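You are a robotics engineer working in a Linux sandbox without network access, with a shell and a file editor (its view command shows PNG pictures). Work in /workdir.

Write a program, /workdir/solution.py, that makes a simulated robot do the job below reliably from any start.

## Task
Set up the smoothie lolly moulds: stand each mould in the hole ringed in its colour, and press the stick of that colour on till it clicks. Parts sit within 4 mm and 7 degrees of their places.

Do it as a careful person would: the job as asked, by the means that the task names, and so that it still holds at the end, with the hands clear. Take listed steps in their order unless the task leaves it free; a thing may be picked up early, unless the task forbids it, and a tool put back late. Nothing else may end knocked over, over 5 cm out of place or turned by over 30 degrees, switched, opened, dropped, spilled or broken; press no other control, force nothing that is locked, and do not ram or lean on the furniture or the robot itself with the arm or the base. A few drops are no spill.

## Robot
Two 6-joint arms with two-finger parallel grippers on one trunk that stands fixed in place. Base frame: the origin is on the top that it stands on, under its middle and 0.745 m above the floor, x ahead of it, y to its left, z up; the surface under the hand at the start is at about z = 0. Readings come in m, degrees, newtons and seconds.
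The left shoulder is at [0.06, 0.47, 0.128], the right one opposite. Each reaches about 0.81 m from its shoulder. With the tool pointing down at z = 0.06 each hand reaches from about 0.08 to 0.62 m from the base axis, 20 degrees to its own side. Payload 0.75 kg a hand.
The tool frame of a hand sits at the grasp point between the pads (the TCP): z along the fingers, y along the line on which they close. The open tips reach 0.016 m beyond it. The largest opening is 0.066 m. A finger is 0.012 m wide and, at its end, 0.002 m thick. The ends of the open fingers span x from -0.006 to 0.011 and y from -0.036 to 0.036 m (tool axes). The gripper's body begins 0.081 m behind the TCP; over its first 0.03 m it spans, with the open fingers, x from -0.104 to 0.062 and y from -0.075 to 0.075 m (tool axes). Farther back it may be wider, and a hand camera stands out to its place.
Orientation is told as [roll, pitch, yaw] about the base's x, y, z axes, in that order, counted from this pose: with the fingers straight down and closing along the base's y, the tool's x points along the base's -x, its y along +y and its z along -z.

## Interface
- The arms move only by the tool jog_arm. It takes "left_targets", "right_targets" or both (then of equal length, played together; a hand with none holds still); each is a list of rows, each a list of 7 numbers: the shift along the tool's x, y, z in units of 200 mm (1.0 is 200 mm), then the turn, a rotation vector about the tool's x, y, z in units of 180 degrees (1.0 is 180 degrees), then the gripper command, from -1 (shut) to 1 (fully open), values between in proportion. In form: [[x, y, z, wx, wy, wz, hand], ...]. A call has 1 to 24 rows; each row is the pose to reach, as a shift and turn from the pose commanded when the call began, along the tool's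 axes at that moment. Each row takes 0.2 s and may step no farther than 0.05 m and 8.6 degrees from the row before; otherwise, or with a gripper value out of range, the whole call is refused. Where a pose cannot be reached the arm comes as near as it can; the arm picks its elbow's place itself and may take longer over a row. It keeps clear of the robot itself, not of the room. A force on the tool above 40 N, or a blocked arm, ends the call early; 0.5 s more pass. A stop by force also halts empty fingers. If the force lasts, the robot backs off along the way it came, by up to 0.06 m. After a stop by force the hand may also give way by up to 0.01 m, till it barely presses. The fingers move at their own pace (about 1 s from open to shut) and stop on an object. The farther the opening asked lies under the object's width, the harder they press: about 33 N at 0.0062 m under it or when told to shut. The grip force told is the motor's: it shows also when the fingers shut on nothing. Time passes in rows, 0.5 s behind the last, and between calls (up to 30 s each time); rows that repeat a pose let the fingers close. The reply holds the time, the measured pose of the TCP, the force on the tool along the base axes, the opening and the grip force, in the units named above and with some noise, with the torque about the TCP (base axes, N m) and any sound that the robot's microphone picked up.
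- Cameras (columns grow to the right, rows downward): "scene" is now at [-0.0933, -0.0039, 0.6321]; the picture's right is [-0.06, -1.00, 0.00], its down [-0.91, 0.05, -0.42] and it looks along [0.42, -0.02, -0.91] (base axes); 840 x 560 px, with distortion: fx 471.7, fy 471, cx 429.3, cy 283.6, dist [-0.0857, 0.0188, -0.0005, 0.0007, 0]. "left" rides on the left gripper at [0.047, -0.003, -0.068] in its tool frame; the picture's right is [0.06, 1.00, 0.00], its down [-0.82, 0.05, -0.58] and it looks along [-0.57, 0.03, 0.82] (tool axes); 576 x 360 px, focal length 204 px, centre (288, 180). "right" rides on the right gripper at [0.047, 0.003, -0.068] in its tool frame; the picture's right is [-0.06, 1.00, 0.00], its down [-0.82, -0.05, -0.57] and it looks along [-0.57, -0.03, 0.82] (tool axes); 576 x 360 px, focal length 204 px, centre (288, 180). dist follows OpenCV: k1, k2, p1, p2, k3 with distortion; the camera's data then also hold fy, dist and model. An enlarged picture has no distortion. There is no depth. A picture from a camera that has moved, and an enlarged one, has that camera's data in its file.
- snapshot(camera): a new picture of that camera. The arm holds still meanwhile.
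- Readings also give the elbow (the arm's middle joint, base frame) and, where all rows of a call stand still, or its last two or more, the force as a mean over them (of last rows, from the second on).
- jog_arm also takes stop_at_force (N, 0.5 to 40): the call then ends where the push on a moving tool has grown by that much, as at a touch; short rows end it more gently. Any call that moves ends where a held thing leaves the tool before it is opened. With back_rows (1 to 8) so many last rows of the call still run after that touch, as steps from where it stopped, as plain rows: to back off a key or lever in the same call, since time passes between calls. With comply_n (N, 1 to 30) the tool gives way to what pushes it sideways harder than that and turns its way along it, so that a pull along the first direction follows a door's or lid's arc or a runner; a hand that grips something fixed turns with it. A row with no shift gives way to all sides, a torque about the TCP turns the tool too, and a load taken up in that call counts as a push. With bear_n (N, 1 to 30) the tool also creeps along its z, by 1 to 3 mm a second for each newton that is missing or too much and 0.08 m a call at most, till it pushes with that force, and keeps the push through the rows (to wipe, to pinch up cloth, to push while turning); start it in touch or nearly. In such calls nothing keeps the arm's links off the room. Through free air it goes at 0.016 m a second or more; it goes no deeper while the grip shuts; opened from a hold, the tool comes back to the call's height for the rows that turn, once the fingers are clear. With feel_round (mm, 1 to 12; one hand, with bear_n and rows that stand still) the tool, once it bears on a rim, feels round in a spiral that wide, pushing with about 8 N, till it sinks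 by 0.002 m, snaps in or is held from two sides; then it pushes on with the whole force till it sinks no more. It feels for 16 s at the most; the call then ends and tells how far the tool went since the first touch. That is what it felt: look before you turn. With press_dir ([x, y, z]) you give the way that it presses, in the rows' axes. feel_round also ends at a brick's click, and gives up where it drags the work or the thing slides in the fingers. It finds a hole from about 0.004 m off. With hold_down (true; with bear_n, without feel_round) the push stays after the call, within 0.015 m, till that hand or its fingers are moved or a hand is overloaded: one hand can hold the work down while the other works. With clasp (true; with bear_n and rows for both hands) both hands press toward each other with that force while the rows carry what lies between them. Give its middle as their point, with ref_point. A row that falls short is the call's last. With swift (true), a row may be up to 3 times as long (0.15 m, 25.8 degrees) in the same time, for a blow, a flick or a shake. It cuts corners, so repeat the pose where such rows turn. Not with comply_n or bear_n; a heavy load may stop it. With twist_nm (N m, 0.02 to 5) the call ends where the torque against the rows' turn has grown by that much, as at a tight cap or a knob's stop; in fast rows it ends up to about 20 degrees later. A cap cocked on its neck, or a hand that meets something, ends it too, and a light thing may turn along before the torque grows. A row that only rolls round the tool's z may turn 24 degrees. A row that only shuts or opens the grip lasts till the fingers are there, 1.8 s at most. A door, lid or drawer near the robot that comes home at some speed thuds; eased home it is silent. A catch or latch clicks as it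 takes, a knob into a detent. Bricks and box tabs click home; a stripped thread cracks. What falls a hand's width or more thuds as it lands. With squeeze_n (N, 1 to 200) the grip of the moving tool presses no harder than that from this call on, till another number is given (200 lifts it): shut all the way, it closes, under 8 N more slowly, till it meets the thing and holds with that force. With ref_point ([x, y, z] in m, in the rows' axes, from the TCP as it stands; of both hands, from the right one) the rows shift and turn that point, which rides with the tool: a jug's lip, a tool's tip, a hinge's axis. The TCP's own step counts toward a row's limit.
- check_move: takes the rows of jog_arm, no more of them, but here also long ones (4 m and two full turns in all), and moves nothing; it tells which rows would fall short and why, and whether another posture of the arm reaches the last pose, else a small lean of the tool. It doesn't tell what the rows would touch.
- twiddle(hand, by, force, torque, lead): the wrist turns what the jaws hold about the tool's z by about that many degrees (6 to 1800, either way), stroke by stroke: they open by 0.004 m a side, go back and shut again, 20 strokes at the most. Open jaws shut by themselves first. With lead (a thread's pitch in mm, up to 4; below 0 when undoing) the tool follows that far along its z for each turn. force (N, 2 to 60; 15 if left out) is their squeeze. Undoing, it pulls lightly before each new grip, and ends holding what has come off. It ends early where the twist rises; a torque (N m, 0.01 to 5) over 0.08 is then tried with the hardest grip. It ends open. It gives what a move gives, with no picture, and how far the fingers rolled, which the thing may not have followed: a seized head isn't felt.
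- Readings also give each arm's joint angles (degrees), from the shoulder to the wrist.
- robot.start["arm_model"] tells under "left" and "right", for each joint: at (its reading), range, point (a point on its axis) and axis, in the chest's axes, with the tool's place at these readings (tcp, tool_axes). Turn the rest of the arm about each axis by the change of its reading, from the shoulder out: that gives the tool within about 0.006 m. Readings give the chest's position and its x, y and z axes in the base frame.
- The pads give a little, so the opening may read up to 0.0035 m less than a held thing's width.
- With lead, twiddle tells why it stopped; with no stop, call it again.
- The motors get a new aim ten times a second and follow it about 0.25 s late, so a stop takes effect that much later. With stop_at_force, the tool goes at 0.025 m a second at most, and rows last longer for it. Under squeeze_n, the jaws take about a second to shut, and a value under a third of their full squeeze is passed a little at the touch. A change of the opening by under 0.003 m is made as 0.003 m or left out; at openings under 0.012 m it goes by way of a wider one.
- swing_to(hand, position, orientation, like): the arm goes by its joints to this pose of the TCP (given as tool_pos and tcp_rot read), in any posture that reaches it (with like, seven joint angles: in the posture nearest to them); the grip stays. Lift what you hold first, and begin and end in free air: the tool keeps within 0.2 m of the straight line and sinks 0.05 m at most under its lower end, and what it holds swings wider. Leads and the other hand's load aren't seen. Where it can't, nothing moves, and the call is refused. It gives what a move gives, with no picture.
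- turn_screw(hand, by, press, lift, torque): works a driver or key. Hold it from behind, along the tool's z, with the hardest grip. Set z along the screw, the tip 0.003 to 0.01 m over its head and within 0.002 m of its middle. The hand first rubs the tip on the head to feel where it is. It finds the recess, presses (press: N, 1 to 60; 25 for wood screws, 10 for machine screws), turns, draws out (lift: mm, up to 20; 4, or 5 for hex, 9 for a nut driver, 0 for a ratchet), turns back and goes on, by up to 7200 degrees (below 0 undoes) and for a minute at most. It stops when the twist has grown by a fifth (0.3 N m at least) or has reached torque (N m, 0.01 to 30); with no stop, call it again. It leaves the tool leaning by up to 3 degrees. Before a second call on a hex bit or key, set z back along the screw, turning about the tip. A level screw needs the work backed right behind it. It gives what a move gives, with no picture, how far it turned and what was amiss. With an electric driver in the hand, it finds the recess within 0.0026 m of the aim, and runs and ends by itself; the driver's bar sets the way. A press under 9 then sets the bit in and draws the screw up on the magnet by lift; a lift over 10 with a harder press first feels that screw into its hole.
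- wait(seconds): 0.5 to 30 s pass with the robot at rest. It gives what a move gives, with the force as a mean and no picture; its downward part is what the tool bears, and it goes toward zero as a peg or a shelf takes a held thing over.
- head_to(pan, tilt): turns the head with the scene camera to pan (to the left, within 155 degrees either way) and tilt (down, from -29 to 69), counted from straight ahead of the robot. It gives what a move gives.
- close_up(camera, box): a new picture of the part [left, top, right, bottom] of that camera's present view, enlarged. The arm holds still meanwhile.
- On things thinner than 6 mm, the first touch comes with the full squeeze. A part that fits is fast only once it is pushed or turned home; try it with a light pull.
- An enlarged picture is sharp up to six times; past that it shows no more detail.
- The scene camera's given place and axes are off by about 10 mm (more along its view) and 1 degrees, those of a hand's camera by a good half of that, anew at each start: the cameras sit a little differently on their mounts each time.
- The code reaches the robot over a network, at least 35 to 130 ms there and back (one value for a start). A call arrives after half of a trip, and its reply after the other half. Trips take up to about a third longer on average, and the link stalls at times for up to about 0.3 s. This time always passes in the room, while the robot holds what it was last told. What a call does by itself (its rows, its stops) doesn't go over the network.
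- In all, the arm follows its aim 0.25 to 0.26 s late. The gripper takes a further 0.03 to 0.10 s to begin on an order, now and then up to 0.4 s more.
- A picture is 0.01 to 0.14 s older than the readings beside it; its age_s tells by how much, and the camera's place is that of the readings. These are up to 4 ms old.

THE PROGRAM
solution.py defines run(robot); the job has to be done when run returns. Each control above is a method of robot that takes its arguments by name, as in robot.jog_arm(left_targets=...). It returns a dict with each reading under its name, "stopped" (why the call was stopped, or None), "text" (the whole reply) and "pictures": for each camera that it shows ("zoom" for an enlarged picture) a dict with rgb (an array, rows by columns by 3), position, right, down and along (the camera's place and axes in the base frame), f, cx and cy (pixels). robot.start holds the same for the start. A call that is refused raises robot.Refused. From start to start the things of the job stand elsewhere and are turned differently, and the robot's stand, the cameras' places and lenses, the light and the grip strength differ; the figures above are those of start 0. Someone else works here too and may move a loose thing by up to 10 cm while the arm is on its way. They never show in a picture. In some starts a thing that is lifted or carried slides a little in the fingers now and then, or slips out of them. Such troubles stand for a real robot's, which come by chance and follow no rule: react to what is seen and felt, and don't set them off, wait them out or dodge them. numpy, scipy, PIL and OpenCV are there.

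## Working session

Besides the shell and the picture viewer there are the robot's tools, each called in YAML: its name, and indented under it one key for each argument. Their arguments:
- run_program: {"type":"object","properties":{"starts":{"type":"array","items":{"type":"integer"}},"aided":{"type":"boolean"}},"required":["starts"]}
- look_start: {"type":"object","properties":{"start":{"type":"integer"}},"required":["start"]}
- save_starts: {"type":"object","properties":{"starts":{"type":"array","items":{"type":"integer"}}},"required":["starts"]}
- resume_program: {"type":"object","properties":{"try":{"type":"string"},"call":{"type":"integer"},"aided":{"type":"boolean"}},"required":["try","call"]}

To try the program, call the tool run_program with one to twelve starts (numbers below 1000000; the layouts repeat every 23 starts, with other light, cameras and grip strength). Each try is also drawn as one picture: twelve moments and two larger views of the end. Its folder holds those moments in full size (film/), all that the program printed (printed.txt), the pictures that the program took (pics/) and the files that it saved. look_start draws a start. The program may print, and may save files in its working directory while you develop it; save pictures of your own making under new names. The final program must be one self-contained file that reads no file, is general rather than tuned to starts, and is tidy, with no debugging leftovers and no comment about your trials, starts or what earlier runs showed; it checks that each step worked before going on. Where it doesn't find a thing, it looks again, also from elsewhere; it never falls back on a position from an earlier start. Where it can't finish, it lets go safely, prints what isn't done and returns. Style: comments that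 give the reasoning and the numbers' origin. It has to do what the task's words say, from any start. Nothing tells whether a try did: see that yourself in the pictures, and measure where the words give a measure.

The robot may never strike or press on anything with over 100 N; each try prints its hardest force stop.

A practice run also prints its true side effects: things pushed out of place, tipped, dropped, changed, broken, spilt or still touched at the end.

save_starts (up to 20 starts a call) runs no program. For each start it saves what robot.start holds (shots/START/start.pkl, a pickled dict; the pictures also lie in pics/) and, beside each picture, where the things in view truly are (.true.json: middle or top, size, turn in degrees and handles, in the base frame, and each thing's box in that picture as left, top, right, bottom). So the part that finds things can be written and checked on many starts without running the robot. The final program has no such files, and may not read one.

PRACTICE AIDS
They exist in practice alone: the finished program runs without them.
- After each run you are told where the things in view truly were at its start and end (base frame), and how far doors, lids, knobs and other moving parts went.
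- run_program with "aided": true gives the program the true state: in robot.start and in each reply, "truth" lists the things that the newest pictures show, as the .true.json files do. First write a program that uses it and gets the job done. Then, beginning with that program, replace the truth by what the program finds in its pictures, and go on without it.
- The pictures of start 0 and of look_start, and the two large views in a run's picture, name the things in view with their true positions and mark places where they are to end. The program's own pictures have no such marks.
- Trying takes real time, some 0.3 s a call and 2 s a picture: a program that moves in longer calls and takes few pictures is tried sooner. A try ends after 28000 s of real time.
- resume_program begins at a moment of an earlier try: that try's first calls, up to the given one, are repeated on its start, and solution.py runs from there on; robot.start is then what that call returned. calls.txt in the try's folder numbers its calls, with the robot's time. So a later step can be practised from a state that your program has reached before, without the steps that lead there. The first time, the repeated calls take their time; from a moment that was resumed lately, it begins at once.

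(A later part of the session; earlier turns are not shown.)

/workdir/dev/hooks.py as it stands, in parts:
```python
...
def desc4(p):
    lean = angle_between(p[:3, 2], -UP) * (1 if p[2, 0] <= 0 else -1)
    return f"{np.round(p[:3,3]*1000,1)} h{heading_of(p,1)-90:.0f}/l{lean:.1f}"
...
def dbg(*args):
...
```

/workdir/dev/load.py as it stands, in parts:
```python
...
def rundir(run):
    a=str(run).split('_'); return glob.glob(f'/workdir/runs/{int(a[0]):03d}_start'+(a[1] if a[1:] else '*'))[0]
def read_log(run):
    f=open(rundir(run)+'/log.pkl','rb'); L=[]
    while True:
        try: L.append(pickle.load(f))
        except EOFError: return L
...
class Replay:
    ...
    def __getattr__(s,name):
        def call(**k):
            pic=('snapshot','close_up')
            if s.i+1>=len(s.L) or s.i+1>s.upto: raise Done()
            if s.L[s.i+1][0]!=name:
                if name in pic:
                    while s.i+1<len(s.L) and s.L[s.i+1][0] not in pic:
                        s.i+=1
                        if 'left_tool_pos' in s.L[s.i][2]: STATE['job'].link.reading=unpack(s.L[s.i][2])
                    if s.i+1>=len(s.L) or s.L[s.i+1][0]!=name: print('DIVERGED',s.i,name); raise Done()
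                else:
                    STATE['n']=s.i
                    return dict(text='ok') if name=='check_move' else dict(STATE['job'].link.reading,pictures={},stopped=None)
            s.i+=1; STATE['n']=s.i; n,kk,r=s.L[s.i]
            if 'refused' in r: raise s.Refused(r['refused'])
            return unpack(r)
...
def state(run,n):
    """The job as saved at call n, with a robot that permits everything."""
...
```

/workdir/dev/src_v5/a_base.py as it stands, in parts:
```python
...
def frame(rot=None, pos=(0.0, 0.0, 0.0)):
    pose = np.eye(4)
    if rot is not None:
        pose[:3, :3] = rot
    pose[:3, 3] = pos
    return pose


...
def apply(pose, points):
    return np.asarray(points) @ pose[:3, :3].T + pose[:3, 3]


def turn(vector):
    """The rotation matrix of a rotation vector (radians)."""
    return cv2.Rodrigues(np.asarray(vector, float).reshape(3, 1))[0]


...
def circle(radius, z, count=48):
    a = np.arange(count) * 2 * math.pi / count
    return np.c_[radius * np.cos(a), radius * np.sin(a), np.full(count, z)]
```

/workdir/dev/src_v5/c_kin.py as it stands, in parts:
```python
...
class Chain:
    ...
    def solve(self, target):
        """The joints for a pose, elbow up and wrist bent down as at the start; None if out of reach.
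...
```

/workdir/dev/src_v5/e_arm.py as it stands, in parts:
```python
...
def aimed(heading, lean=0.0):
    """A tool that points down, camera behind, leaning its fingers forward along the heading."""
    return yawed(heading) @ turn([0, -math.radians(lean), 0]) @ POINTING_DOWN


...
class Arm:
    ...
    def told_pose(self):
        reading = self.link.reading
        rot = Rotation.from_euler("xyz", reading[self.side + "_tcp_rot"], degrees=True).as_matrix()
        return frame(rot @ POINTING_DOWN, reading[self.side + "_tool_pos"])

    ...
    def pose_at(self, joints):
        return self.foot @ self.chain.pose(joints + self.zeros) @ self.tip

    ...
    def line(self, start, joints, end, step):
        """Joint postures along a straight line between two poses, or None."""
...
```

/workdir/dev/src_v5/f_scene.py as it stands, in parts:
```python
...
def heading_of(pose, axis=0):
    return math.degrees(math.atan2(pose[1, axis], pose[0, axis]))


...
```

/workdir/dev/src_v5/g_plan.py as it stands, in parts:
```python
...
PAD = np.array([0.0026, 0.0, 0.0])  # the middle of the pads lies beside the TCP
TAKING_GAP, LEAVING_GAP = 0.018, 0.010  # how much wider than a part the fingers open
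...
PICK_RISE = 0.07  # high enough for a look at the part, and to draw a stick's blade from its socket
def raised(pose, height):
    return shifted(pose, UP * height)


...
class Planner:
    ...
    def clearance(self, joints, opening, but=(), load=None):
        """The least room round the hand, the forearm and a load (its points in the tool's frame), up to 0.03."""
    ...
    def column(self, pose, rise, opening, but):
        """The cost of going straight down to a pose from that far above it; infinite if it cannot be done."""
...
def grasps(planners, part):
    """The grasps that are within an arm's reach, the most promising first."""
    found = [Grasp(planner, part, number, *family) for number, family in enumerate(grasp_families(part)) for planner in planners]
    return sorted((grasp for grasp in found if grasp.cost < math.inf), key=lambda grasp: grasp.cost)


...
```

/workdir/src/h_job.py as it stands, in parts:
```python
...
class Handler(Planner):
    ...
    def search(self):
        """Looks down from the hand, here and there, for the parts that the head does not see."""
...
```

```bash
cd /workdir/dev; python3 - <<'E'
from load import *
L=read_log('28_2021')
j=state('28_2021',154); sc=j.scene; p=sc.moulds['orange']; h=j.handlers[0]; a=h.arm
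base=a.told_pose()
for n in range(155,171):
    name,k,r=L[n]
    if name=='check_move':
        row=np.array(k['left_targets'][-1]); q=base@frame(turn(row[3:6]*math.pi),row[:3]*.2); jj=a.chain.solve(q)
        print(n,desc4(a.pose_at(jj)),np.round(jj).astype(int).tolist(),r['text'][:230].replace('\n',' | '))
best,w,_=p.grips[0]
for lean in (0,6,12,18,24):
  for hd in range(-255,-200,5):
    rot=aimed(hd,lean); pose=frame(rot,apply(p.pose,[0,0,best])-rot@PAD); ps=[a.solve(raised(pose,z)) for z in (0,0.07)]
    if ps[0] is not None and ps[1] is not None: print(lean,hd,round(h.column(pose,PICK_RISE,w+TAKING_GAP,(p,)),1),[np.round(q).astype(int).tolist() for q in ps],round(h.clearance(ps[0],w+TAKING_GAP,(p,))*1000,1))
E
```

```text
155 [100.  358.4  75.1] h-210/l12.0 [62, -32, 150, 3, 71, -151] left hand would fall short: row 22, 23 (row 22: the arm would meet the robot's body; short by 0.019 m and 0.0 degrees; no clear posture reaches the last pose from here)
156 [100.4 358.8  75.1] h-225/l12.0 [66, -30, 150, 0, 72, -162] left hand would fall short: row 22, 23 (row 22: the arm would meet the robot's body; short by 0.004 m and 0.0 degrees; no clear posture reaches the last pose from here)
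157 [100.9 359.2  75.1] h-240/l12.0 [69, -30, 149, -2, 72, -173] every row is in reach
158 [100.9 359.2  74.6] h-240/l-0.0 [72, -41, 155, -4, 66, -170] every row is in reach
159 [ 99.9 357.8  75.6] h-195/l24.0 [51, -24, 148, 10, 76, -151] left hand would fall short: row 22, 23 (row 22: the arm would meet the robot's body; short by 0.023 m and 0.0 degrees; no clear posture reaches the last pose from here)
160 [100.2 358.3  75.6] h-210/l24.0 [56, -21, 146, 6, 77, -159] left hand would fall short: row 22, 23 (row 22: the arm would meet the robot's body; short by 0.02 m and 0.0 degrees; no clear posture reaches the last pose from here)
161 [100.5 358.7  75.6] h-225/l24.0 [62, -20, 145, 3, 78, -167] left hand would fall short: row 22, 23 (row 22: the arm would meet the robot's body; short by 0.016 m and 0.0 degrees; no clear posture reaches the last pose from here)
162 [100.2 357.7  76. ] h-195/l36.0 [45, -14, 145, 13, 82, -158] left hand would fall short: row 22, 23 (row 22: the arm would meet the robot's body; short by 0.023 m and 0.0 degrees; no clear posture reaches the last pose from here)
163 [100.4 358.2  76. ] h-210/l36.0 [52, -11, 142, 8, 83, -164] left hand would fall short: row 22, 23 (row 22: the arm would meet the robot's body; short by 0.021 m and 0.0 degrees; no clear posture reaches the last pose from here)
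164 [100.7 358.5  76. ] h-225/l36.0 [60, -10, 141, 4, 84, -170] left hand would fall short: row 22, 23 (row 22: the arm would meet the robot's body; short by 0.016 m and 0.0 degrees; no clear posture reaches the last pose from here)
165 [100.3 357.2  76.3] h-180/l45.0 [34, -10, 146, 19, 84, -157] left hand would fall short: row 22, 23 (row 22: the arm would meet the robot's body; short by 0.023 m and 0.0 degrees; no clear posture reaches the last pose from here)
166 [100.4 357.7  76.3] h-195/l45.0 [43, -6, 142, 14, 86, -162] left hand would fall short: row 22, 23 (row 22: the arm would meet the robot's body; short by 0.023 m and 0.0 degrees; no clear posture reaches the last pose from here)
167 [100.6 358.1  76.3] h-210/l45.0 [51, -4, 140, 10, 88, -166] left hand would fall short: row 22, 23 (row 22: the arm would meet the robot's body; short by 0.021 m and 0.0 degrees; no clear posture reaches the last pose from here)
168 [100.9 358.4  76.3] h-225/l45.0 [58, -2, 138, 5, 89, -171] left hand would fall short: row 22, 23 (row 22: the arm would meet the robot's body; short by 0.016 m and 0.0 degrees; no clear posture reaches the last pose from here)
170 [102.4 354.8 151.3] h-240/l12.0 [69, -36, 137, -2, 90, -172] every row is in reach
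0 -240 16.1 [[72, -41, 153, -4, 67, -170], [72, -45, 141, -4, 84, -170]] -1.1
0 -235 14.8 [[72, -41, 153, -4, 67, -164], [72, -45, 141, -4, 84, -164]] -1.1
0 -230 inf [[72, -41, 153, -4, 67, -159], [72, -45, 141, -4, 84, -159]] -3.6
0 -225 inf [[72, -41, 153, -4, 67, -154], [72, -45, 141, -4, 84, -154]] -5.1
0 -220 inf [[72, -41, 153, -4, 67, -149], [72, -45, 141, -4, 84, -149]] -5.1
0 -215 inf [[72, -41, 153, -4, 67, -144], [72, -45, 141, -4, 84, -144]] -6.1
0 -210 inf [[72, -41, 153, -4, 67, -139], [72, -45, 141, -4, 84, -139]] -11.5
0 -205 inf [[73, -41, 153, -4, 67, -134], [73, -45, 141, -4, 84, -134]] -15.5
6 -240 8.8 [[70, -35, 150, -3, 70, -171], [70, -40, 139, -3, 87, -171]] 4.7
6 -235 3.3 [[70, -35, 150, -2, 70, -167], [70, -40, 139, -2, 87, -167]] 4.7
6 -230 2.3 [[69, -35, 150, -2, 70, -163], [69, -41, 139, -2, 87, -162]] 4.7
6 -225 2.4 [[69, -35, 151, -1, 70, -159], [69, -41, 139, -1, 87, -158]] 2.6
6 -220 9.8 [[68, -36, 151, -1, 70, -154], [68, -41, 139, -1, 87, -154]] -0.8
6 -215 13.2 [[68, -36, 151, 0, 70, -150], [68, -41, 139, -1, 86, -149]] -1.3
6 -210 inf [[67, -36, 151, 0, 70, -146], [67, -41, 140, 0, 86, -145]] -4.5
6 -205 inf [[67, -36, 151, 0, 70, -141], [67, -41, 140, 0, 86, -140]] -9.5
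12 -240 10.9 [[69, -30, 148, -2, 73, -173], [69, -35, 137, -2, 90, -172]] 11.5
12 -235 2.7 [[68, -30, 148, -1, 73, -169], [68, -36, 137, -1, 90, -168]] 10.5
12 -230 1.9 [[67, -30, 148, 0, 73, -166], [67, -36, 137, 0, 90, -165]] 9.7
12 -225 1.3 [[66, -30, 148, 1, 73, -162], [66, -36, 137, 0, 90, -161]] 9.4
12 -220 0.8 [[65, -30, 148, 1, 73, -158], [65, -36, 138, 1, 90, -157]] 7.3
12 -215 1.5 [[64, -31, 149, 2, 73, -155], [64, -37, 138, 2, 89, -153]] 3.4
12 -210 2.3 [[63, -31, 149, 3, 72, -151], [63, -37, 138, 3, 89, -149]] 1.6
12 -205 inf [[62, -32, 149, 4, 72, -147], [62, -37, 138, 3, 89, -145]] -3.0
18 -235 5.4 [[67, -24, 145, 0, 76, -171], [67, -31, 135, 0, 93, -170]] 18.4
18 -230 2.2 [[65, -25, 146, 1, 76, -168], [65, -31, 135, 1, 93, -166]] 17.1
18 -225 1.6 [[64, -25, 146, 2, 76, -164], [64, -31, 136, 2, 93, -163]] 15.8
18 -220 1.1 [[62, -25, 146, 3, 76, -161], [62, -32, 136, 3, 93, -160]] 14.8
18 -215 0.7 [[61, -26, 146, 4, 76, -158], [61, -32, 136, 4, 92, -156]] 11.4
18 -210 0.6 [[59, -26, 147, 5, 75, -155], [59, -33, 136, 5, 92, -153]] 6.3
18 -205 1.4 [[58, -27, 147, 6, 75, -152], [58, -33, 137, 6, 92, -149]] 3.1
24 -235 8.2 [[66, -19, 143, 0, 80, -172], [66, -26, 134, 0, 96, -171]] 24.8
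24 -230 2.5 [[64, -19, 143, 1, 79, -169], [64, -27, 134, 1, 96, -168]] 23.8
24 -225 1.9 [[62, -20, 144, 3, 79, -166], [62, -27, 134, 3, 96, -165]] 23.2
24 -220 1.4 [[60, -20, 144, 4, 79, -164], [60, -27, 134, 4, 96, -162]] 22.3
24 -215 1.0 [[59, -21, 144, 5, 79, -161], [59, -28, 135, 5, 95, -159]] 19.4
24 -210 0.6 [[57, -21, 145, 6, 78, -158], [57, -28, 135, 6, 95, -156]] 14.0
24 -205 0.4 [[55, -22, 145, 8, 78, -156], [55, -29, 136, 8, 95, -152]] 8.8
```

```bash
cd /workdir/dev; grep -E "carry (blue|green)-mould" ../runs/028_start2023/dbg.txt ../runs/027_start2000/dbg.txt | cut -c1-170; grep -hE "carry" ../runs/027*/dbg.txt | sort -k6 -g | tail -4 | cut -c1-150;  python3 - <<'E'
from load import *
import re
txt=open(rundir('28_2023')+'/dbg.txt').read(); n0=int(re.search(r'\[(\d+) p\d+\] carry blue-mould',txt)[1])
ns=sorted(int(re.findall(r'state(\d+)',f)[0]) for f in glob.glob(rundir('28_2023')+'/state*.pkl'))
j=state('28_2023',max(n for n in ns if n<=n0)); sc=j.scene; p=sc.moulds['blue']; h=j.handlers[0]; a=h.arm
print(p.pose[:3,3],heading_of(p.pose,2))
for g in grasps(j.handlers,p):
    for extra,pose in g.unchecked:
        a=g.planner.arm; h=g.planner
        ps=[a.solve(raised(pose,z)) for z in (0,0.07)]
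        c=h.column(pose,PICK_RISE,g.width+TAKING_GAP,(p,))
        print(a.side,g.name[1],g.width,desc4(pose),round(extra,1),round(c,1),[None if q is None else np.round(q).astype(int).tolist() for q in ps], round(h.clearance(ps[0],g.width+TAKING_GAP,(p,))*1000,1))
E
```

```text
../runs/028_start2023/dbg.txt:[83 p40] carry blue-mould left 13.91 [ 45.3 159.4  26.4] h-172/l30.0 [346.2 492.4  21.6] h-45/l95.0
../runs/028_start2023/dbg.txt:[106 p45] carry blue-mould left 0.2421 [342.9 494.4  24.4] h-46/l-35.0 [265.2 -37.8 104. ] h1/l180.0
../runs/028_start2023/dbg.txt:[134 p51] carry green-mould left 2.847 [335.8 380.7  25.8] h-75/l45.0 [264.5  30.2 104. ] h1/l180.0
../runs/027_start2000/dbg.txt:[77 p40] carry blue-mould left 14.05 [ 31.6 163.2  27.2] h-172/l30.0 [360.6 458.8  21.6] h-45/l95.0
../runs/027_start2000/dbg.txt:[95 p45] carry blue-mould left 0.1593 [358.  460.   24.9] h-45/l-35.0 [253.  -32.3 104. ] h1/l180.0
../runs/027_start2000/dbg.txt:[119 p51] carry green-mould left 2.19 [320.5 385.5  26.3] h-75/l35.0 [251.8  35.7 104. ] h1/l180.0
[323 p93] carry red-stick right 5.522 [ 241.6 -236.   108.3] h82/l45.0 [182.1  84.1 104.1] h1/l180.0
[313 p93] carry red-stick left 5.541 [ 330.1 -146.4  106.7] h-61/l36.0 [196.9  95.5 104.3] h1/l-180.0
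[334 p98] carry red-stick left 5.74 [ 326.3 -146.2  106.5] h-61/l36.0 [194.   98.  104.5] h0/l180.0
[77 p40] carry blue-mould left 14.05 [ 31.6 163.2  27.2] h-172/l30.0 [360.6 458.8  21.6] h-45/l95.0
[0.  0.2 0. ] -172.4179063667723
left 30 0.035 [ 49.8 160.   23.8] h8/l-30.0 4.0 inf [[73, 7, 131, 39, 53, 54], [73, -2, 126, 34, 65, 64]] -20.6
left 46 0.032 [ 69.5 162.6  22. ] h8/l-30.0 4.7 inf [[70, 8, 130, 38, 54, 52], [70, -1, 125, 33, 66, 61]] -23.8
left 31 0.035 [ 45.3 159.4  26.4] h-172/l30.0 5.0 8.9 [[74, 7, 131, 39, 53, -125], [74, -3, 125, 34, 65, -115]] 5.8
left 47 0.032 [ 65.1 162.   24.6] h-172/l30.0 5.9 inf [[71, 8, 130, 38, 55, -128], [71, -2, 125, 33, 67, -118]] -6.3
```

```bash
cd /workdir/dev; cat t_plan.py | head -50; cat > t_lay.py <<'E'
import json,glob,numpy as np,cv2,math
im=np.full((900,1500,3),255,np.uint8)
def P(x,y,o): return (int(o+330-y*900),int(620-x*900))
seen={}
for d in sorted(glob.glob('/workdir/shots/*')):
    n=int(d.split('/')[-1])
    if n%23 in seen: continue
    t=json.load(open(glob.glob(d+'/pics/*scene.true.json')[0])); t=t if isinstance(t,list) else t[[k for k in t if isinstance(t[k],list)][0]]
    T={x['name']:x for x in t}
    if sum('mould' in k for k in T)<6 or 'lolly stand' not in T: continue
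    seen[n%23]=T
col=dict(red=(0,0,220),orange=(0,140,255),yellow=(0,210,230),green=(0,160,0),blue=(220,100,0),purple=(160,0,160))
for k,T in seen.items():
    s=T['lolly stand']['centre']
    for c in col:
        m=T[c+' lolly mould']; x,y,z=m['centre']
        for o,(dx,dy) in ((180,(0,0)),(920,(0.226-s[0],0.02-s[1]))):
            if m['tilt']>45:
                a=math.radians(m['yaw']); cv2.circle(im,P(x+dx,y+dy,o),9,col[c],2)
            else: cv2.circle(im,P(x+dx,y+dy,o),6,col[c],-1)
for o in (180,920):
    cv2.circle(im,P(.06,.47,o),int(.115*900),(0,0,0),1); cv2.circle(im,P(0,0,o),int(.06*900),(0,0,0),1)
    for x in np.arange(0,.6,.1): cv2.line(im,P(x,.55,o),P(x,-.25,o),(220,220,220),1); cv2.putText(im,f'{x:.1f}',P(x,.56,o),0,.4,(0,0,0))
    for y in np.arange(-.2,.6,.1): cv2.line(im,P(0,y,o),P(.55,y,o),(220,220,220),1); cv2.putText(im,f'{y:.1f}',P(.56,y,o),0,.4,(0,0,0))
cv2.rectangle(im,P(.246-.13,.02-.31,920),P(.246+.13,.33,920),(100,100,100),1); cv2.rectangle(im,P(.226-.07,.02-.106,920),P(.226+.07,.126,920),(100,100,100),1)
cv2.imwrite('/tmp/show.png',im[80:720]); print(len(seen))
for k,T in sorted(seen.items()): print(k,T['lolly stand']['centre'][:2],[(c[0],m['centre'][:2],m['yaw']) for c in col for m in [T[c+' lolly mould']] if m['tilt']>45])
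E
python3 t_lay.py
```

```text
from load import *
HO={'green':(.034,.068),'blue':(.034,0),'purple':(.034,-.068),'red':(-.034,.068),'orange':(-.034,0),'yellow':(-.034,-.068)}
HEAD={2:83,4:90,7:90,8:96,10:178,12:81,13:101,15:90,16:{'green':182,'orange':88},18:{'purple':-8,'orange':91},22:{'green':92,'blue':186}}
class R:
    class Refused(Exception): pass
    n=0
    def check_move(s,**k): R.n+=1; return dict(text='ok')
def setup(s):
    r=R(); r.start=pickle.load(open(f'shots/{s}/start.pkl','rb')); T={t['name']:t for t in json.load(open(f'shots/{s}/pics/000_scene.true.json'))['things']}
    j=Job(r); sc=j.scene; c=T['lolly stand']['centre']
    sc.stand=Stand(frame(None,c[:2]+[.062]),{k:np.r_[h,0] for k,h in HO.items()}); sc.board=board_at(frame(None,T['grey drying board']['centre'][:2]+[0]))
    L=T.get('lolly leaflet',dict(centre=[c[0]+.28,c[1],0],yaw=-90)); Y=yawed(L['yaw']+90)
    sc.leaflet=leaflet_at(frame(Y@turn([0,np.radians(29.2),0]),np.r_[L['centre'][:2],0]-Y[:,0]*.095))
    for k in COLOURS:
        t=T[f'{k} lolly stick']; sc.sticks[k].pose=frame(yawed((t['yaw']+45)%90-45),np.array(t['centre'])+[0,0,.008])
        t=T[f'{k} lolly mould']; Rr=np.eye(3)
        if t['tilt']>10:
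            b=np.array(t['centre'])-sc.board.pose[:3,3]; h=t['yaw']+90
            out=np.array([0,1,0]) if abs(b[1])>.31 else np.array([np.sign(b[0]),0,0])
            if yawed(h)[:,0]@out<0: h+=180
            if s==18 and k=="purple": h=-26
            Rr=yawed(h)@turn([0,np.radians(84.5),0])
        sc.moulds[k].pose=frame(Rr,np.array(t['centre'])+Rr[:,2]*.043)
    sc.find_rack(); return j
def desc(p):
    z=p[:3,2]; x=p[:3,0]; lean=angle_between(z,-UP)*(1 if x[2]<=0 else -1); return f'h{heading_of(p,1)-90:.0f}/l{lean:.0f}'
if __name__=='__main__':
  for s in map(int,sys.argv[1:]):
    j=setup(s); t0=time.time(); msg=f'{s} st{j.scene.stand.pose[:2,3]} views {[len(p.view_poses(7)) for p in j.handlers]}:'
    for it in range(20):
        todo=list(j.to_do())
        if not todo: break
        for p in todo:
            g,goal=j.plan(p)
            if g: break
            msg+=f' NO-{p.colour}-{p.kind}'
        else: break
        hold=inverse(g.pose)@p.pose; c,pl=goal.release(g.planner,g.width,hold)
        if g.cost+c>4 or goal.into is None or tilt_of(p.pose)>40: msg+=f' {p.colour[0]}{p.kind[0]}:{g.planner.arm.side[0]} {g.cost:.1f}+{c:.1f} w{g.width*1000:.0f} {desc(g.pose)}>{desc(pl)}'+(f' RELAY{goal.pose[:3,3]}' if goal.into is None else '')+';'
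        p.pose=pl@hold
        if p.kind=='stick' and goal.into: j.scene.join(goal.into,p)
    print(msg,'LEFT' if list(j.to_do()) else 'ok',f'{time.time()-t0:.0f}s',R.n); R.n=0
23
0 [0.226, 0.02] []
1 [0.226, 0.07] []
2 [0.226, 0.02] [('p', [0.273, 0.389], 168.0)]
3 [0.226, 0.02] []
4 [0.226, -0.03] [('o', [0.207, 0.332], 16.0)]
5 [0.226, 0.02] []
6 [0.226, 0.02] []
7 [0.226, 0.02] [('o', [0.196, 0.381], 5.0)]
8 [0.276, 0.07] [('g', [0.323, 0.426], 10.0)]
9 [0.276, -0.03] []
10 [0.276, -0.03] [('b', [0.101, 0.139], -88.0)]
11 [0.276, -0.13] []
12 [0.276, -0.08] [('p', [0.33, 0.293], -10.0)]
13 [0.276, -0.03] [('g', [0.387, 0.327], 12.0)]
14 [0.226, -0.03] []
15 [0.226, -0.03] [('o', [0.171, 0.33], 5.0)]
16 [0.226, 0.02] [('o', [0.181, 0.391], -8.0), ('b', [0.062, 0.194], 91.0)]
17 [0.276, 0.07] []
18 [0.226, 0.07] [('o', [0.224, 0.431], 6.0), ('p', [0.441, 0.333], 64.0)]
19 [0.276, -0.08] []
20 [0.226, 0.02] []
21 [0.226, -0.03] []
22 [0.226, -0.03] [('g', [0.344, 0.35], 15.0), ('b', [0.048, 0.17], -100.0)]
```

View /tmp/show.png

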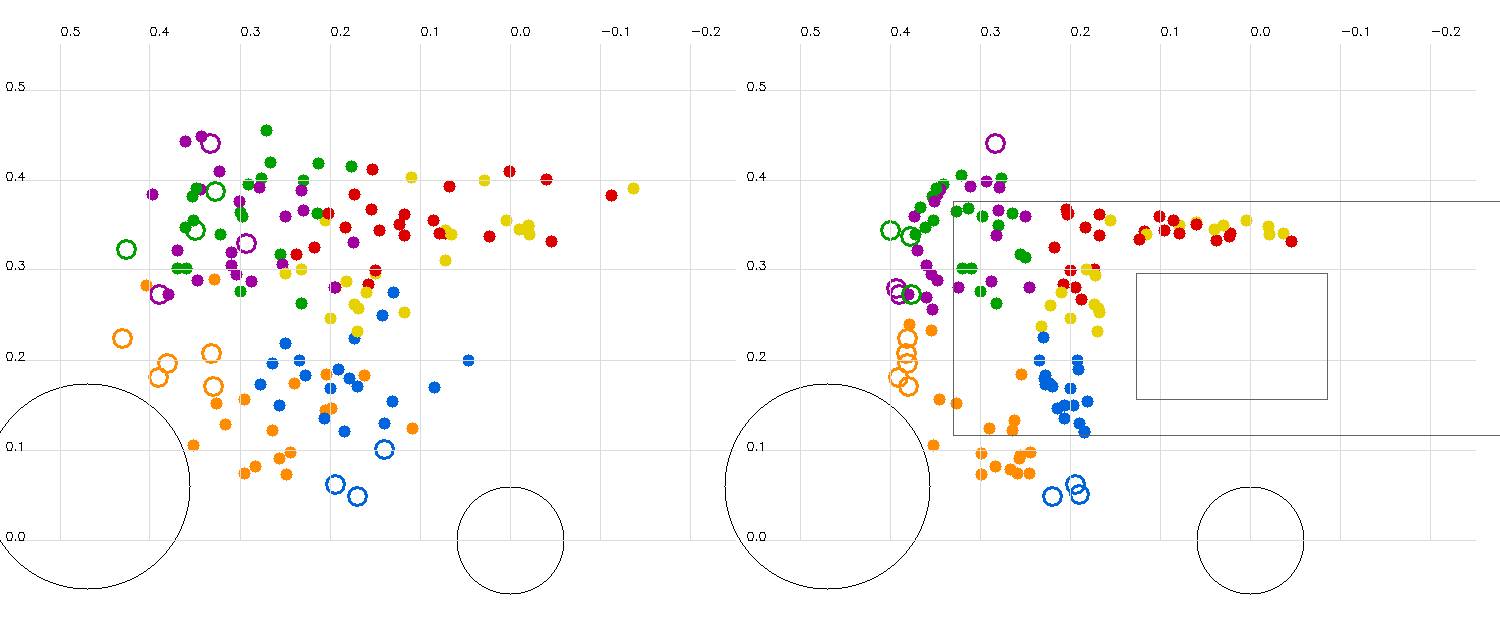

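```bash
cd /workdir; wc -l src/*.py dev/hooks.py; cat src/a_base.py src/b_things.py src/c_kin.py
```

```text
    76 src/a_base.py
   265 src/b_things.py
    65 src/c_kin.py
   275 src/d_vision.py
   273 src/e_arm.py
   363 src/f_scene.py
   304 src/g_plan.py
   260 src/h_job.py
   155 src/i_job.py
   101 dev/hooks.py
  2137 total
import collections
import itertools
import math
import re

import cv2
import numpy as np
from scipy.optimize import least_squares, linear_sum_assignment
from scipy.spatial.transform import Rotation


# --------------------------------------------------------------------------
# Poses are 4 x 4 matrices; a_b takes coordinates in frame b to frame a.
# --------------------------------------------------------------------------

UP = np.array([0.0, 0.0, 1.0])


def frame(rot=None, pos=(0.0, 0.0, 0.0)):
    pose = np.eye(4)
    if rot is not None:
        pose[:3, :3] = rot
    pose[:3, 3] = pos
    return pose


def inverse(pose):
    return frame(pose[:3, :3].T, -pose[:3, :3].T @ pose[:3, 3])


def squared(pose):
    """The pose with its axes made square again; rounding errors grow when poses are chained over and over."""
    u, _, v = np.linalg.svd(pose[:3, :3])
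    return frame(u @ v, pose[:3, 3])


def apply(pose, points):
    return np.asarray(points) @ pose[:3, :3].T + pose[:3, 3]


def turn(vector):
    """The rotation matrix of a rotation vector (radians)."""
    return cv2.Rodrigues(np.asarray(vector, float).reshape(3, 1))[0]


def turn_vector(rot):
    return Rotation.from_matrix(rot).as_rotvec()


def unit(vector):
    return np.asarray(vector, float) / max(np.linalg.norm(vector), 1e-12)


def angle_between(a, b):
    return math.degrees(math.acos(np.clip(unit(a) @ unit(b), -1.0, 1.0)))


def swing(a, b):
    """The smallest rotation that takes direction a to direction b."""
    axis = np.cross(a, b)
    if np.linalg.norm(axis) < 1e-9:
        axis = np.cross(a, [0.6, 0.8, 0.0])
    return turn(unit(axis) * math.radians(angle_between(a, b)))


def yawed(degrees):
    return turn(UP * math.radians(degrees))


def shifted(pose, shift):
    return frame(pose[:3, :3], pose[:3, 3] + shift)


def circle(radius, z, count=48):
    a = np.arange(count) * 2 * math.pi / count
    return np.c_[radius * np.cos(a), radius * np.sin(a), np.full(count, z)]


# --------------------------------------------------------------------------
# The things of the job. Sizes are in metres, measured in enlarged pictures.
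# --------------------------------------------------------------------------

BOARD_TOP = 0.012
BOARD_HALF = (0.13, 0.31)
LEAFLET_HALF_WIDTH, LEAFLET_LENGTH, LEAFLET_LEAN = 0.21, 0.303, 29.2
STAND_TOP, STAND_FLOOR = 0.062, 0.018
STAND_HALF = (0.070, 0.106)
HOLES = 0.068 * np.array([(row, column, 0) for row in (-0.5, 0.5) for column in (-1, 0, 1)])
RING_RADIUS, RING_WIDTH = 0.0255, 0.007

MOULD_LENGTH = 0.086
COLLAR_RADIUS, COLLAR_HEIGHT = 0.0212, 0.007
NECK_RADIUS, FOOT_RADIUS, MOUTH_RADIUS = 0.0192, 0.0143, 0.017
FLOOR_RADIUS, FLOOR_DEPTH = 0.01215, 0.083

TRAY_RADIUS, TRAY_HEIGHT = 0.0245, 0.0031
HANDLE_HALF, HANDLE_TOP = (0.0057, 0.0085), 0.0445
PLUG_RADIUS, PLUG_DEPTH = 0.0157, 0.0065
BLADE_HALF, BLADE_DEPTH = (0.001, 0.0053), 0.0605
RACK_TOP, RACK_MARGIN = 0.077, 0.032


def box_distance(points, centre, half):
    beyond = np.abs(points - centre) - half
    return np.linalg.norm(np.maximum(beyond, 0), axis=1) + np.minimum(beyond.max(axis=1), 0)


def cone_distance(points, low, high, low_radius, high_radius):
    z = points[:, 2]
    radial = np.hypot(points[:, 0], points[:, 1]) - np.interp(z, (low, high), (low_radius, high_radius))
    axial = np.maximum(low - z, z - high)
    return np.hypot(np.maximum(radial, 0), np.maximum(axial, 0)) + np.minimum(np.maximum(radial, axial), 0)


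def room(points, things, enough=0.03):
    """Each point's distance to the nearest of the things, up to what is enough."""
    enough = np.broadcast_to(enough, len(points))[:, None]
    distance = enough[:, 0].copy()
    for thing in things:
        local = (points - thing.pose[:3, 3]) @ thing.pose[:3, :3]
        near = ((local > thing.bounds[0] - enough) & (local < thing.bounds[1] + enough)).all(axis=1)
        if near.any():
            distance[near] = np.minimum(distance[near], thing.distance(local[near]))
    return distance


def rounded_bar(half, low, high, radius):
    """Corner points of a bar along z whose long edges and top are rounded."""
    points = []
    for z, shrink in ((low, 0), (high - radius, 0), (high - 0.3 * radius, 0.3 * radius), (high, radius)):
        arc = circle(radius - shrink, z, 16)
        side = np.sign(circle(1, 0, 16) + circle(1, 0, 16)[np.r_[1:16, 0]])
        points.append(arc + side * [half[0] - radius, half[1] - radius, 0])
    return np.vstack(points)


class Block:
    """A plain box that the hands keep clear of."""

    def __init__(self, pose, low, high):
        self.pose, self.bounds = pose, np.array([low, high])

    def distance(self, local):
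        return box_distance(local, self.bounds.mean(axis=0), (self.bounds[1] - self.bounds[0]) / 2)


class Sheet(Block):
    """A block with a pale rectangular face: the drying board or the leaflet."""

    def __init__(self, pose, low, high, face):
        super().__init__(pose, low, high)
        self.face = np.array(face, float)

    def edges(self, view, pose):
        return [silhouette(view, pose, [self.face], "paper", 6.0)]


def board_at(pose):
    """Origin on the table under its middle."""
    x, y = BOARD_HALF
    return Sheet(pose, (-x, -y, -0.02), (x, y, BOARD_TOP),
                 [(i * x, j * y, z) for i in (-1, 1) for j in (-1, 1) for z in (0.004, BOARD_TOP)])


def leaflet_at(pose):
    """Origin in the middle of its lower edge, z up its face, x to its back, where its prop is."""
    y = LEAFLET_HALF_WIDTH
    return Sheet(pose, (-0.002, -y, -0.1), (0.2, y, LEAFLET_LENGTH),
                 [(0, j * y, z) for j in (-1, 1) for z in (0.003, LEAFLET_LENGTH)])


class Post:
    """An upright round part of the robot that the hands keep clear of."""

    def __init__(self, pose, radius, height):
        self.pose, self.bounds = pose, np.array([[-radius, -radius, 0], [radius, radius, height]])

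    def distance(self, local):
        return cone_distance(local, 0, self.bounds[1, 2], self.bounds[1, 0], self.bounds[1, 0])


class Stand(Block):
    """Origin in the middle of the top plate, y along the rows of holes."""

    def __init__(self, pose):
        super().__init__(pose, (-STAND_HALF[0], -STAND_HALF[1], BOARD_TOP - STAND_TOP), STAND_HALF + (0,))
        self.votes, self.holes = np.zeros((6, 6)), {}

    def read_colours(self, view, pose):
        """Gives each colour a hole. Glare can hide a ring or turn orange to yellow, so every picture has a vote."""
        bands = apply(pose, HOLES[:, None] + circle(RING_RADIUS - RING_WIDTH / 2, 0))
        self.votes += [(view.sample(colour, view.project(bands)) * view.shows(bands)).mean(axis=1) for colour in COLOURS]
        self.holes = dict(zip(COLOURS, HOLES[linear_sum_assignment(-self.votes)[1]]))

    def edges(self, view, pose):
        rings = [silhouette(view, pose, [circle(RING_RADIUS, 0) + hole], colour, 4.0) for colour, hole in self.holes.items()]
        return [ring.only(view.sample("glare", view.project(ring.points)) < 0.5) for ring in rings]


class Part:
    """A mould or a stick. Its pose is None while it is not known."""

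    kind = None

    def __init__(self, colour, pose):
        self.colour, self.pose = colour, pose
        self.failures = collections.Counter()  # per grasp
        self.doubted = False  # whether a hand's last look for it failed

    def __str__(self):
        return f"{self.colour} {self.kind}"


class Mould(Part):
    """Origin in the middle of the mouth, z out of the mouth."""

    kind = "mould"

    def __init__(self, colour, pose=None):
        super().__init__(colour, pose)
        self.bounds = np.array([[-COLLAR_RADIUS, -COLLAR_RADIUS, -MOULD_LENGTH], [COLLAR_RADIUS, COLLAR_RADIUS, 0]])
        self.pieces = [np.vstack([circle(COLLAR_RADIUS, 0), circle(COLLAR_RADIUS, -COLLAR_HEIGHT)]),
                       np.vstack([circle(NECK_RADIUS, -COLLAR_HEIGHT), circle(FOOT_RADIUS, -MOULD_LENGTH)])]

    # Ways to rest on a level surface: the axis's angle from upright and the origin's height.
    # On its side it lies on its collar and its foot, so the taper lifts the mouth by 5 degrees.
    rests = ((0.0, MOULD_LENGTH), (85.0, COLLAR_RADIUS + 0.0004))
    middle = np.array([0, 0, -0.04])
    # Places along the axis, the width there and a cost: on the taper, far from its weight, it may swing.
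    grips = ((-0.006, 0.042, 0), (-0.035, 0.035, 1), (-0.055, 0.032, 4))

    def distance(self, local):
        return cone_distance(local, -MOULD_LENGTH, 0, FOOT_RADIUS, COLLAR_RADIUS + 0.0005)

    def edges(self, view, pose):
        edges = [silhouette(view, pose, self.pieces, self.colour, glossy=True)]
        if angle_between(view.pose[:3, 3] - pose[:3, 3], pose[:3, 2]) < 72:
            points, normals, mouth = rim_of(view, apply(pose, circle(MOUTH_RADIUS, 0)), 3.0)
            edges.append(Edge(points, -normals, self.colour, shade=True))
            # Seen along its axis, only the dark floor within tells how it leans.
            points, normals, _ = rim_of(view, apply(pose, circle(FLOOR_RADIUS, -FLOOR_DEPTH)), 2.0)
            edges.append(Edge(points, -normals, self.colour, shade=True).only(within(mouth, view.project(points), -4)))
        return edges


class Stick(Part):
    """Origin under the middle of the drip tray, z along the handle, x across its broad faces."""

    kind = "stick"

    def __init__(self, colour, pose=None):
        super().__init__(colour, pose)
        self.bounds = np.array([[-TRAY_RADIUS, -TRAY_RADIUS, -BLADE_DEPTH], [TRAY_RADIUS, TRAY_RADIUS, HANDLE_TOP]])
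        self.pieces = [np.vstack([circle(TRAY_RADIUS, 0), circle(TRAY_RADIUS, TRAY_HEIGHT)]),
                       rounded_bar(HANDLE_HALF, TRAY_HEIGHT, HANDLE_TOP, 0.0035),
                       np.vstack([circle(PLUG_RADIUS, 0, 24), circle(PLUG_RADIUS, -PLUG_DEPTH, 24)]),
                       rounded_bar(BLADE_HALF, PLUG_DEPTH, BLADE_DEPTH, 0.001) * [1, 1, -1]]

    # It hangs in a socket on its plug, or lies on the tray's rim and on its handle.
    rests = ((0.0, PLUG_DEPTH), (109.0, TRAY_RADIUS))
    middle = np.array([0, 0, 0.008])
    # Best so low on the handle that the fingertips end 3 mm over the tray.
    grips = ((0.023, 0.017, 0), (0.034, 0.017, 2))

    def distance(self, local):
        return np.minimum.reduce([
            cone_distance(local, 0, TRAY_HEIGHT, TRAY_RADIUS, TRAY_RADIUS),
            box_distance(local, (0, 0, HANDLE_TOP / 2), HANDLE_HALF + (HANDLE_TOP / 2,)),
            box_distance(local, (0, 0, -BLADE_DEPTH / 2), BLADE_HALF + (BLADE_DEPTH / 2,))])

    def edges(self, view, pose):
        sunk = pose[2, 2] > 0.9 and pose[2, 3] < 0.115  # plug and blade are in the rack or in a mould
        return [silhouette(view, pose, self.pieces[:2] if sunk else self.pieces, self.colour)]


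class Lolly(Mould):
    """A mould with its stick clicked on: it stands like the one and is taken like the other."""

    kind, grips = "lolly", Stick.grips
    rests = ((0.0, MOULD_LENGTH), (83.0, TRAY_RADIUS))
    middle = np.array([0, 0, -0.025])

    def __init__(self, mould, stick):
        super().__init__(mould.colour, stick.pose)
        self.members = mould, stick
        self.bounds = np.array([[-TRAY_RADIUS, -TRAY_RADIUS, -MOULD_LENGTH], stick.bounds[1]])
        self.pieces = mould.pieces + stick.pieces[:2]

    def distance(self, local):
        return np.minimum(*(member.distance(local) for member in self.members))

    def edges(self, view, pose):
        return [silhouette(view, pose, self.pieces, self.colour, glossy=True)]


class Pinched:
    """A held part as it looks: the grip presses a mould's thin wall oval, by 3.5 % each way."""

    def __init__(self, part, hold):
        closing = unit(hold[1, :3] * [1, 1, 0])
        across = np.cross(closing, UP)
        give = 0.035 * (part.kind == "mould")
        self.part, self.shape = part, frame(np.eye(3) + give * (np.outer(across, across) - np.outer(closing, closing)))

    def edges(self, view, pose):
        return self.part.edges(view, pose @ self.shape)


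class Outline:
    """Edges as they were seen from one side, to be sought nearby as one piece."""

    def __init__(self, pose, edges):
        self.pose, self.seen = pose, edges

    def edges(self, view, pose):
        motion = pose @ inverse(self.pose)
        return [Edge(apply(motion, edge.points), edge.normals, edge.tint, edge.shade) for edge in self.seen]


class Fingers:
    """The open fingertips as the hand's camera sees them, in the tool's frame."""

    def __init__(self, opening):
        # Per finger: the flank's ridge, the end of the tip, and the far edge of the gripping face.
        near, far = np.array([0.0077, opening / 2, 0.0163]), np.array([-0.0021, opening / 2, 0.0163])
        ridge, face = np.array([0.205, 0.424, -1]), np.array([-0.356, 0.097, -1])
        corner = near + [0, 0.002, 0]
        lines = [np.linspace(corner + 0.002 * ridge, corner + 0.028 * ridge, 24),
                 np.linspace(0.85 * near + 0.15 * far, 0.15 * near + 0.85 * far, 8),
                 np.linspace(far + 0.002 * face, far + 0.04 * face, 24)]
        body = np.array([near, far, corner, corner + 0.065 * ridge, far + 0.07 * face,
                         corner + 0.065 * ridge + [-0.03, 0.05, 0]])
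        self.lines = lines + [line * [1, -1, 1] for line in lines]
        self.bodies = [body, body * [1, -1, 1]]

    def edges(self, view, pose):
        normals = []
        for line, side in zip(self.lines, (1, -1, -1, -1, 1, 1)):
            ends = view.project(apply(pose, line[[0, -1]]))
            normals.append(np.tile(unit(ends[1] - ends[0])[::-1] * [side, -side], (len(line), 1)))
        return [Edge(apply(pose, np.vstack(self.lines)), np.vstack(normals), "dark")]


# --------------------------------------------------------------------------
# The arm's geometry, from robot.start["arm_model"].
# --------------------------------------------------------------------------

def angle_about(axis, a, b):
    """The turn about the axis, in degrees, that takes a to the side of b."""
    sine = (axis[0] * (a[1] * b[2] - a[2] * b[1]) + axis[1] * (a[2] * b[0] - a[0] * b[2])
            + axis[2] * (a[0] * b[1] - a[1] * b[0]))
    return math.degrees(math.atan2(sine, a @ b - (a @ axis) * (b @ axis)))


class Chain:
    """Forward and inverse kinematics of one arm, in degrees."""

    def __init__(self, model, chest):
        self.used = [i for i, axis in enumerate(model["axis"]) if np.linalg.norm(axis) > 0.5]
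        self.at = np.array(model["at"])[self.used]
        self.limits = np.array(model["range"])[self.used]
        self.points = apply(chest, np.array(model["point"])[self.used])
        self.axes = np.array([chest[:3, :3] @ unit(model["axis"][i]) for i in self.used])
        self.tool = chest @ squared(frame(np.array(model["tool_axes"]).T, model["tcp"]))

    def turned(self, joint, degrees):
        return turn(self.axes[joint] * math.radians(degrees))

    def forward(self, joints):
        """The tool's pose, and each joint's point and axis."""
        pose = np.eye(4)
        points, axes = np.empty((6, 3)), np.empty((6, 3))
        for i, change in enumerate(joints - self.at):
            points[i], axes[i] = apply(pose, self.points[i]), pose[:3, :3] @ self.axes[i]
            rot = self.turned(i, change)
            pose = pose @ frame(rot, self.points[i] - rot @ self.points[i])
        return pose @ self.tool, points, axes

    def pose(self, joints):
        return self.forward(joints)[0]

    def solve(self, target):
        """The joints for a pose, elbow up and wrist bent down as at the start; None if out of reach.

        The last three axes meet in the wrist, so its place fixes the first three joints.
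        """
        shoulder, elbow, wrist = self.points[[1, 2, 4]]
        motion = target @ inverse(self.tool)
        goal = apply(motion, wrist) - shoulder
        upper, fore = elbow - shoulder, wrist - elbow
        cosine = (goal @ goal - upper @ upper - fore @ fore) / (2 * math.sqrt((upper @ upper) * (fore @ fore)))
        if abs(cosine) >= 1:
            return None
        bend = angle_about(self.axes[2], upper, fore)
        waist = angle_about(self.axes[0], wrist - shoulder, goal)
        fold = math.copysign(math.degrees(math.acos(cosine)), bend) - bend
        first, third = self.turned(0, waist), self.turned(2, fold)
        lift = angle_about(self.axes[1], upper + third @ fore, first.T @ goal)
        rest = (first @ self.turned(1, lift) @ third).T @ motion[:3, :3]
        roll_axis, pitch_axis, spin_axis = self.axes[3:]
        pointing = rest @ spin_axis
        pitch = angle_between(roll_axis, pointing) - angle_about(pitch_axis, roll_axis, spin_axis)
        fifth = self.turned(4, pitch)
        roll = angle_about(roll_axis, fifth @ spin_axis, pointing)
        spin = angle_about(spin_axis, pitch_axis, (self.turned(3, roll) @ fifth).T @ rest @ pitch_axis)
        return (self.at + [waist, lift, fold, roll, pitch, spin] + 180) % 360 - 180
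```

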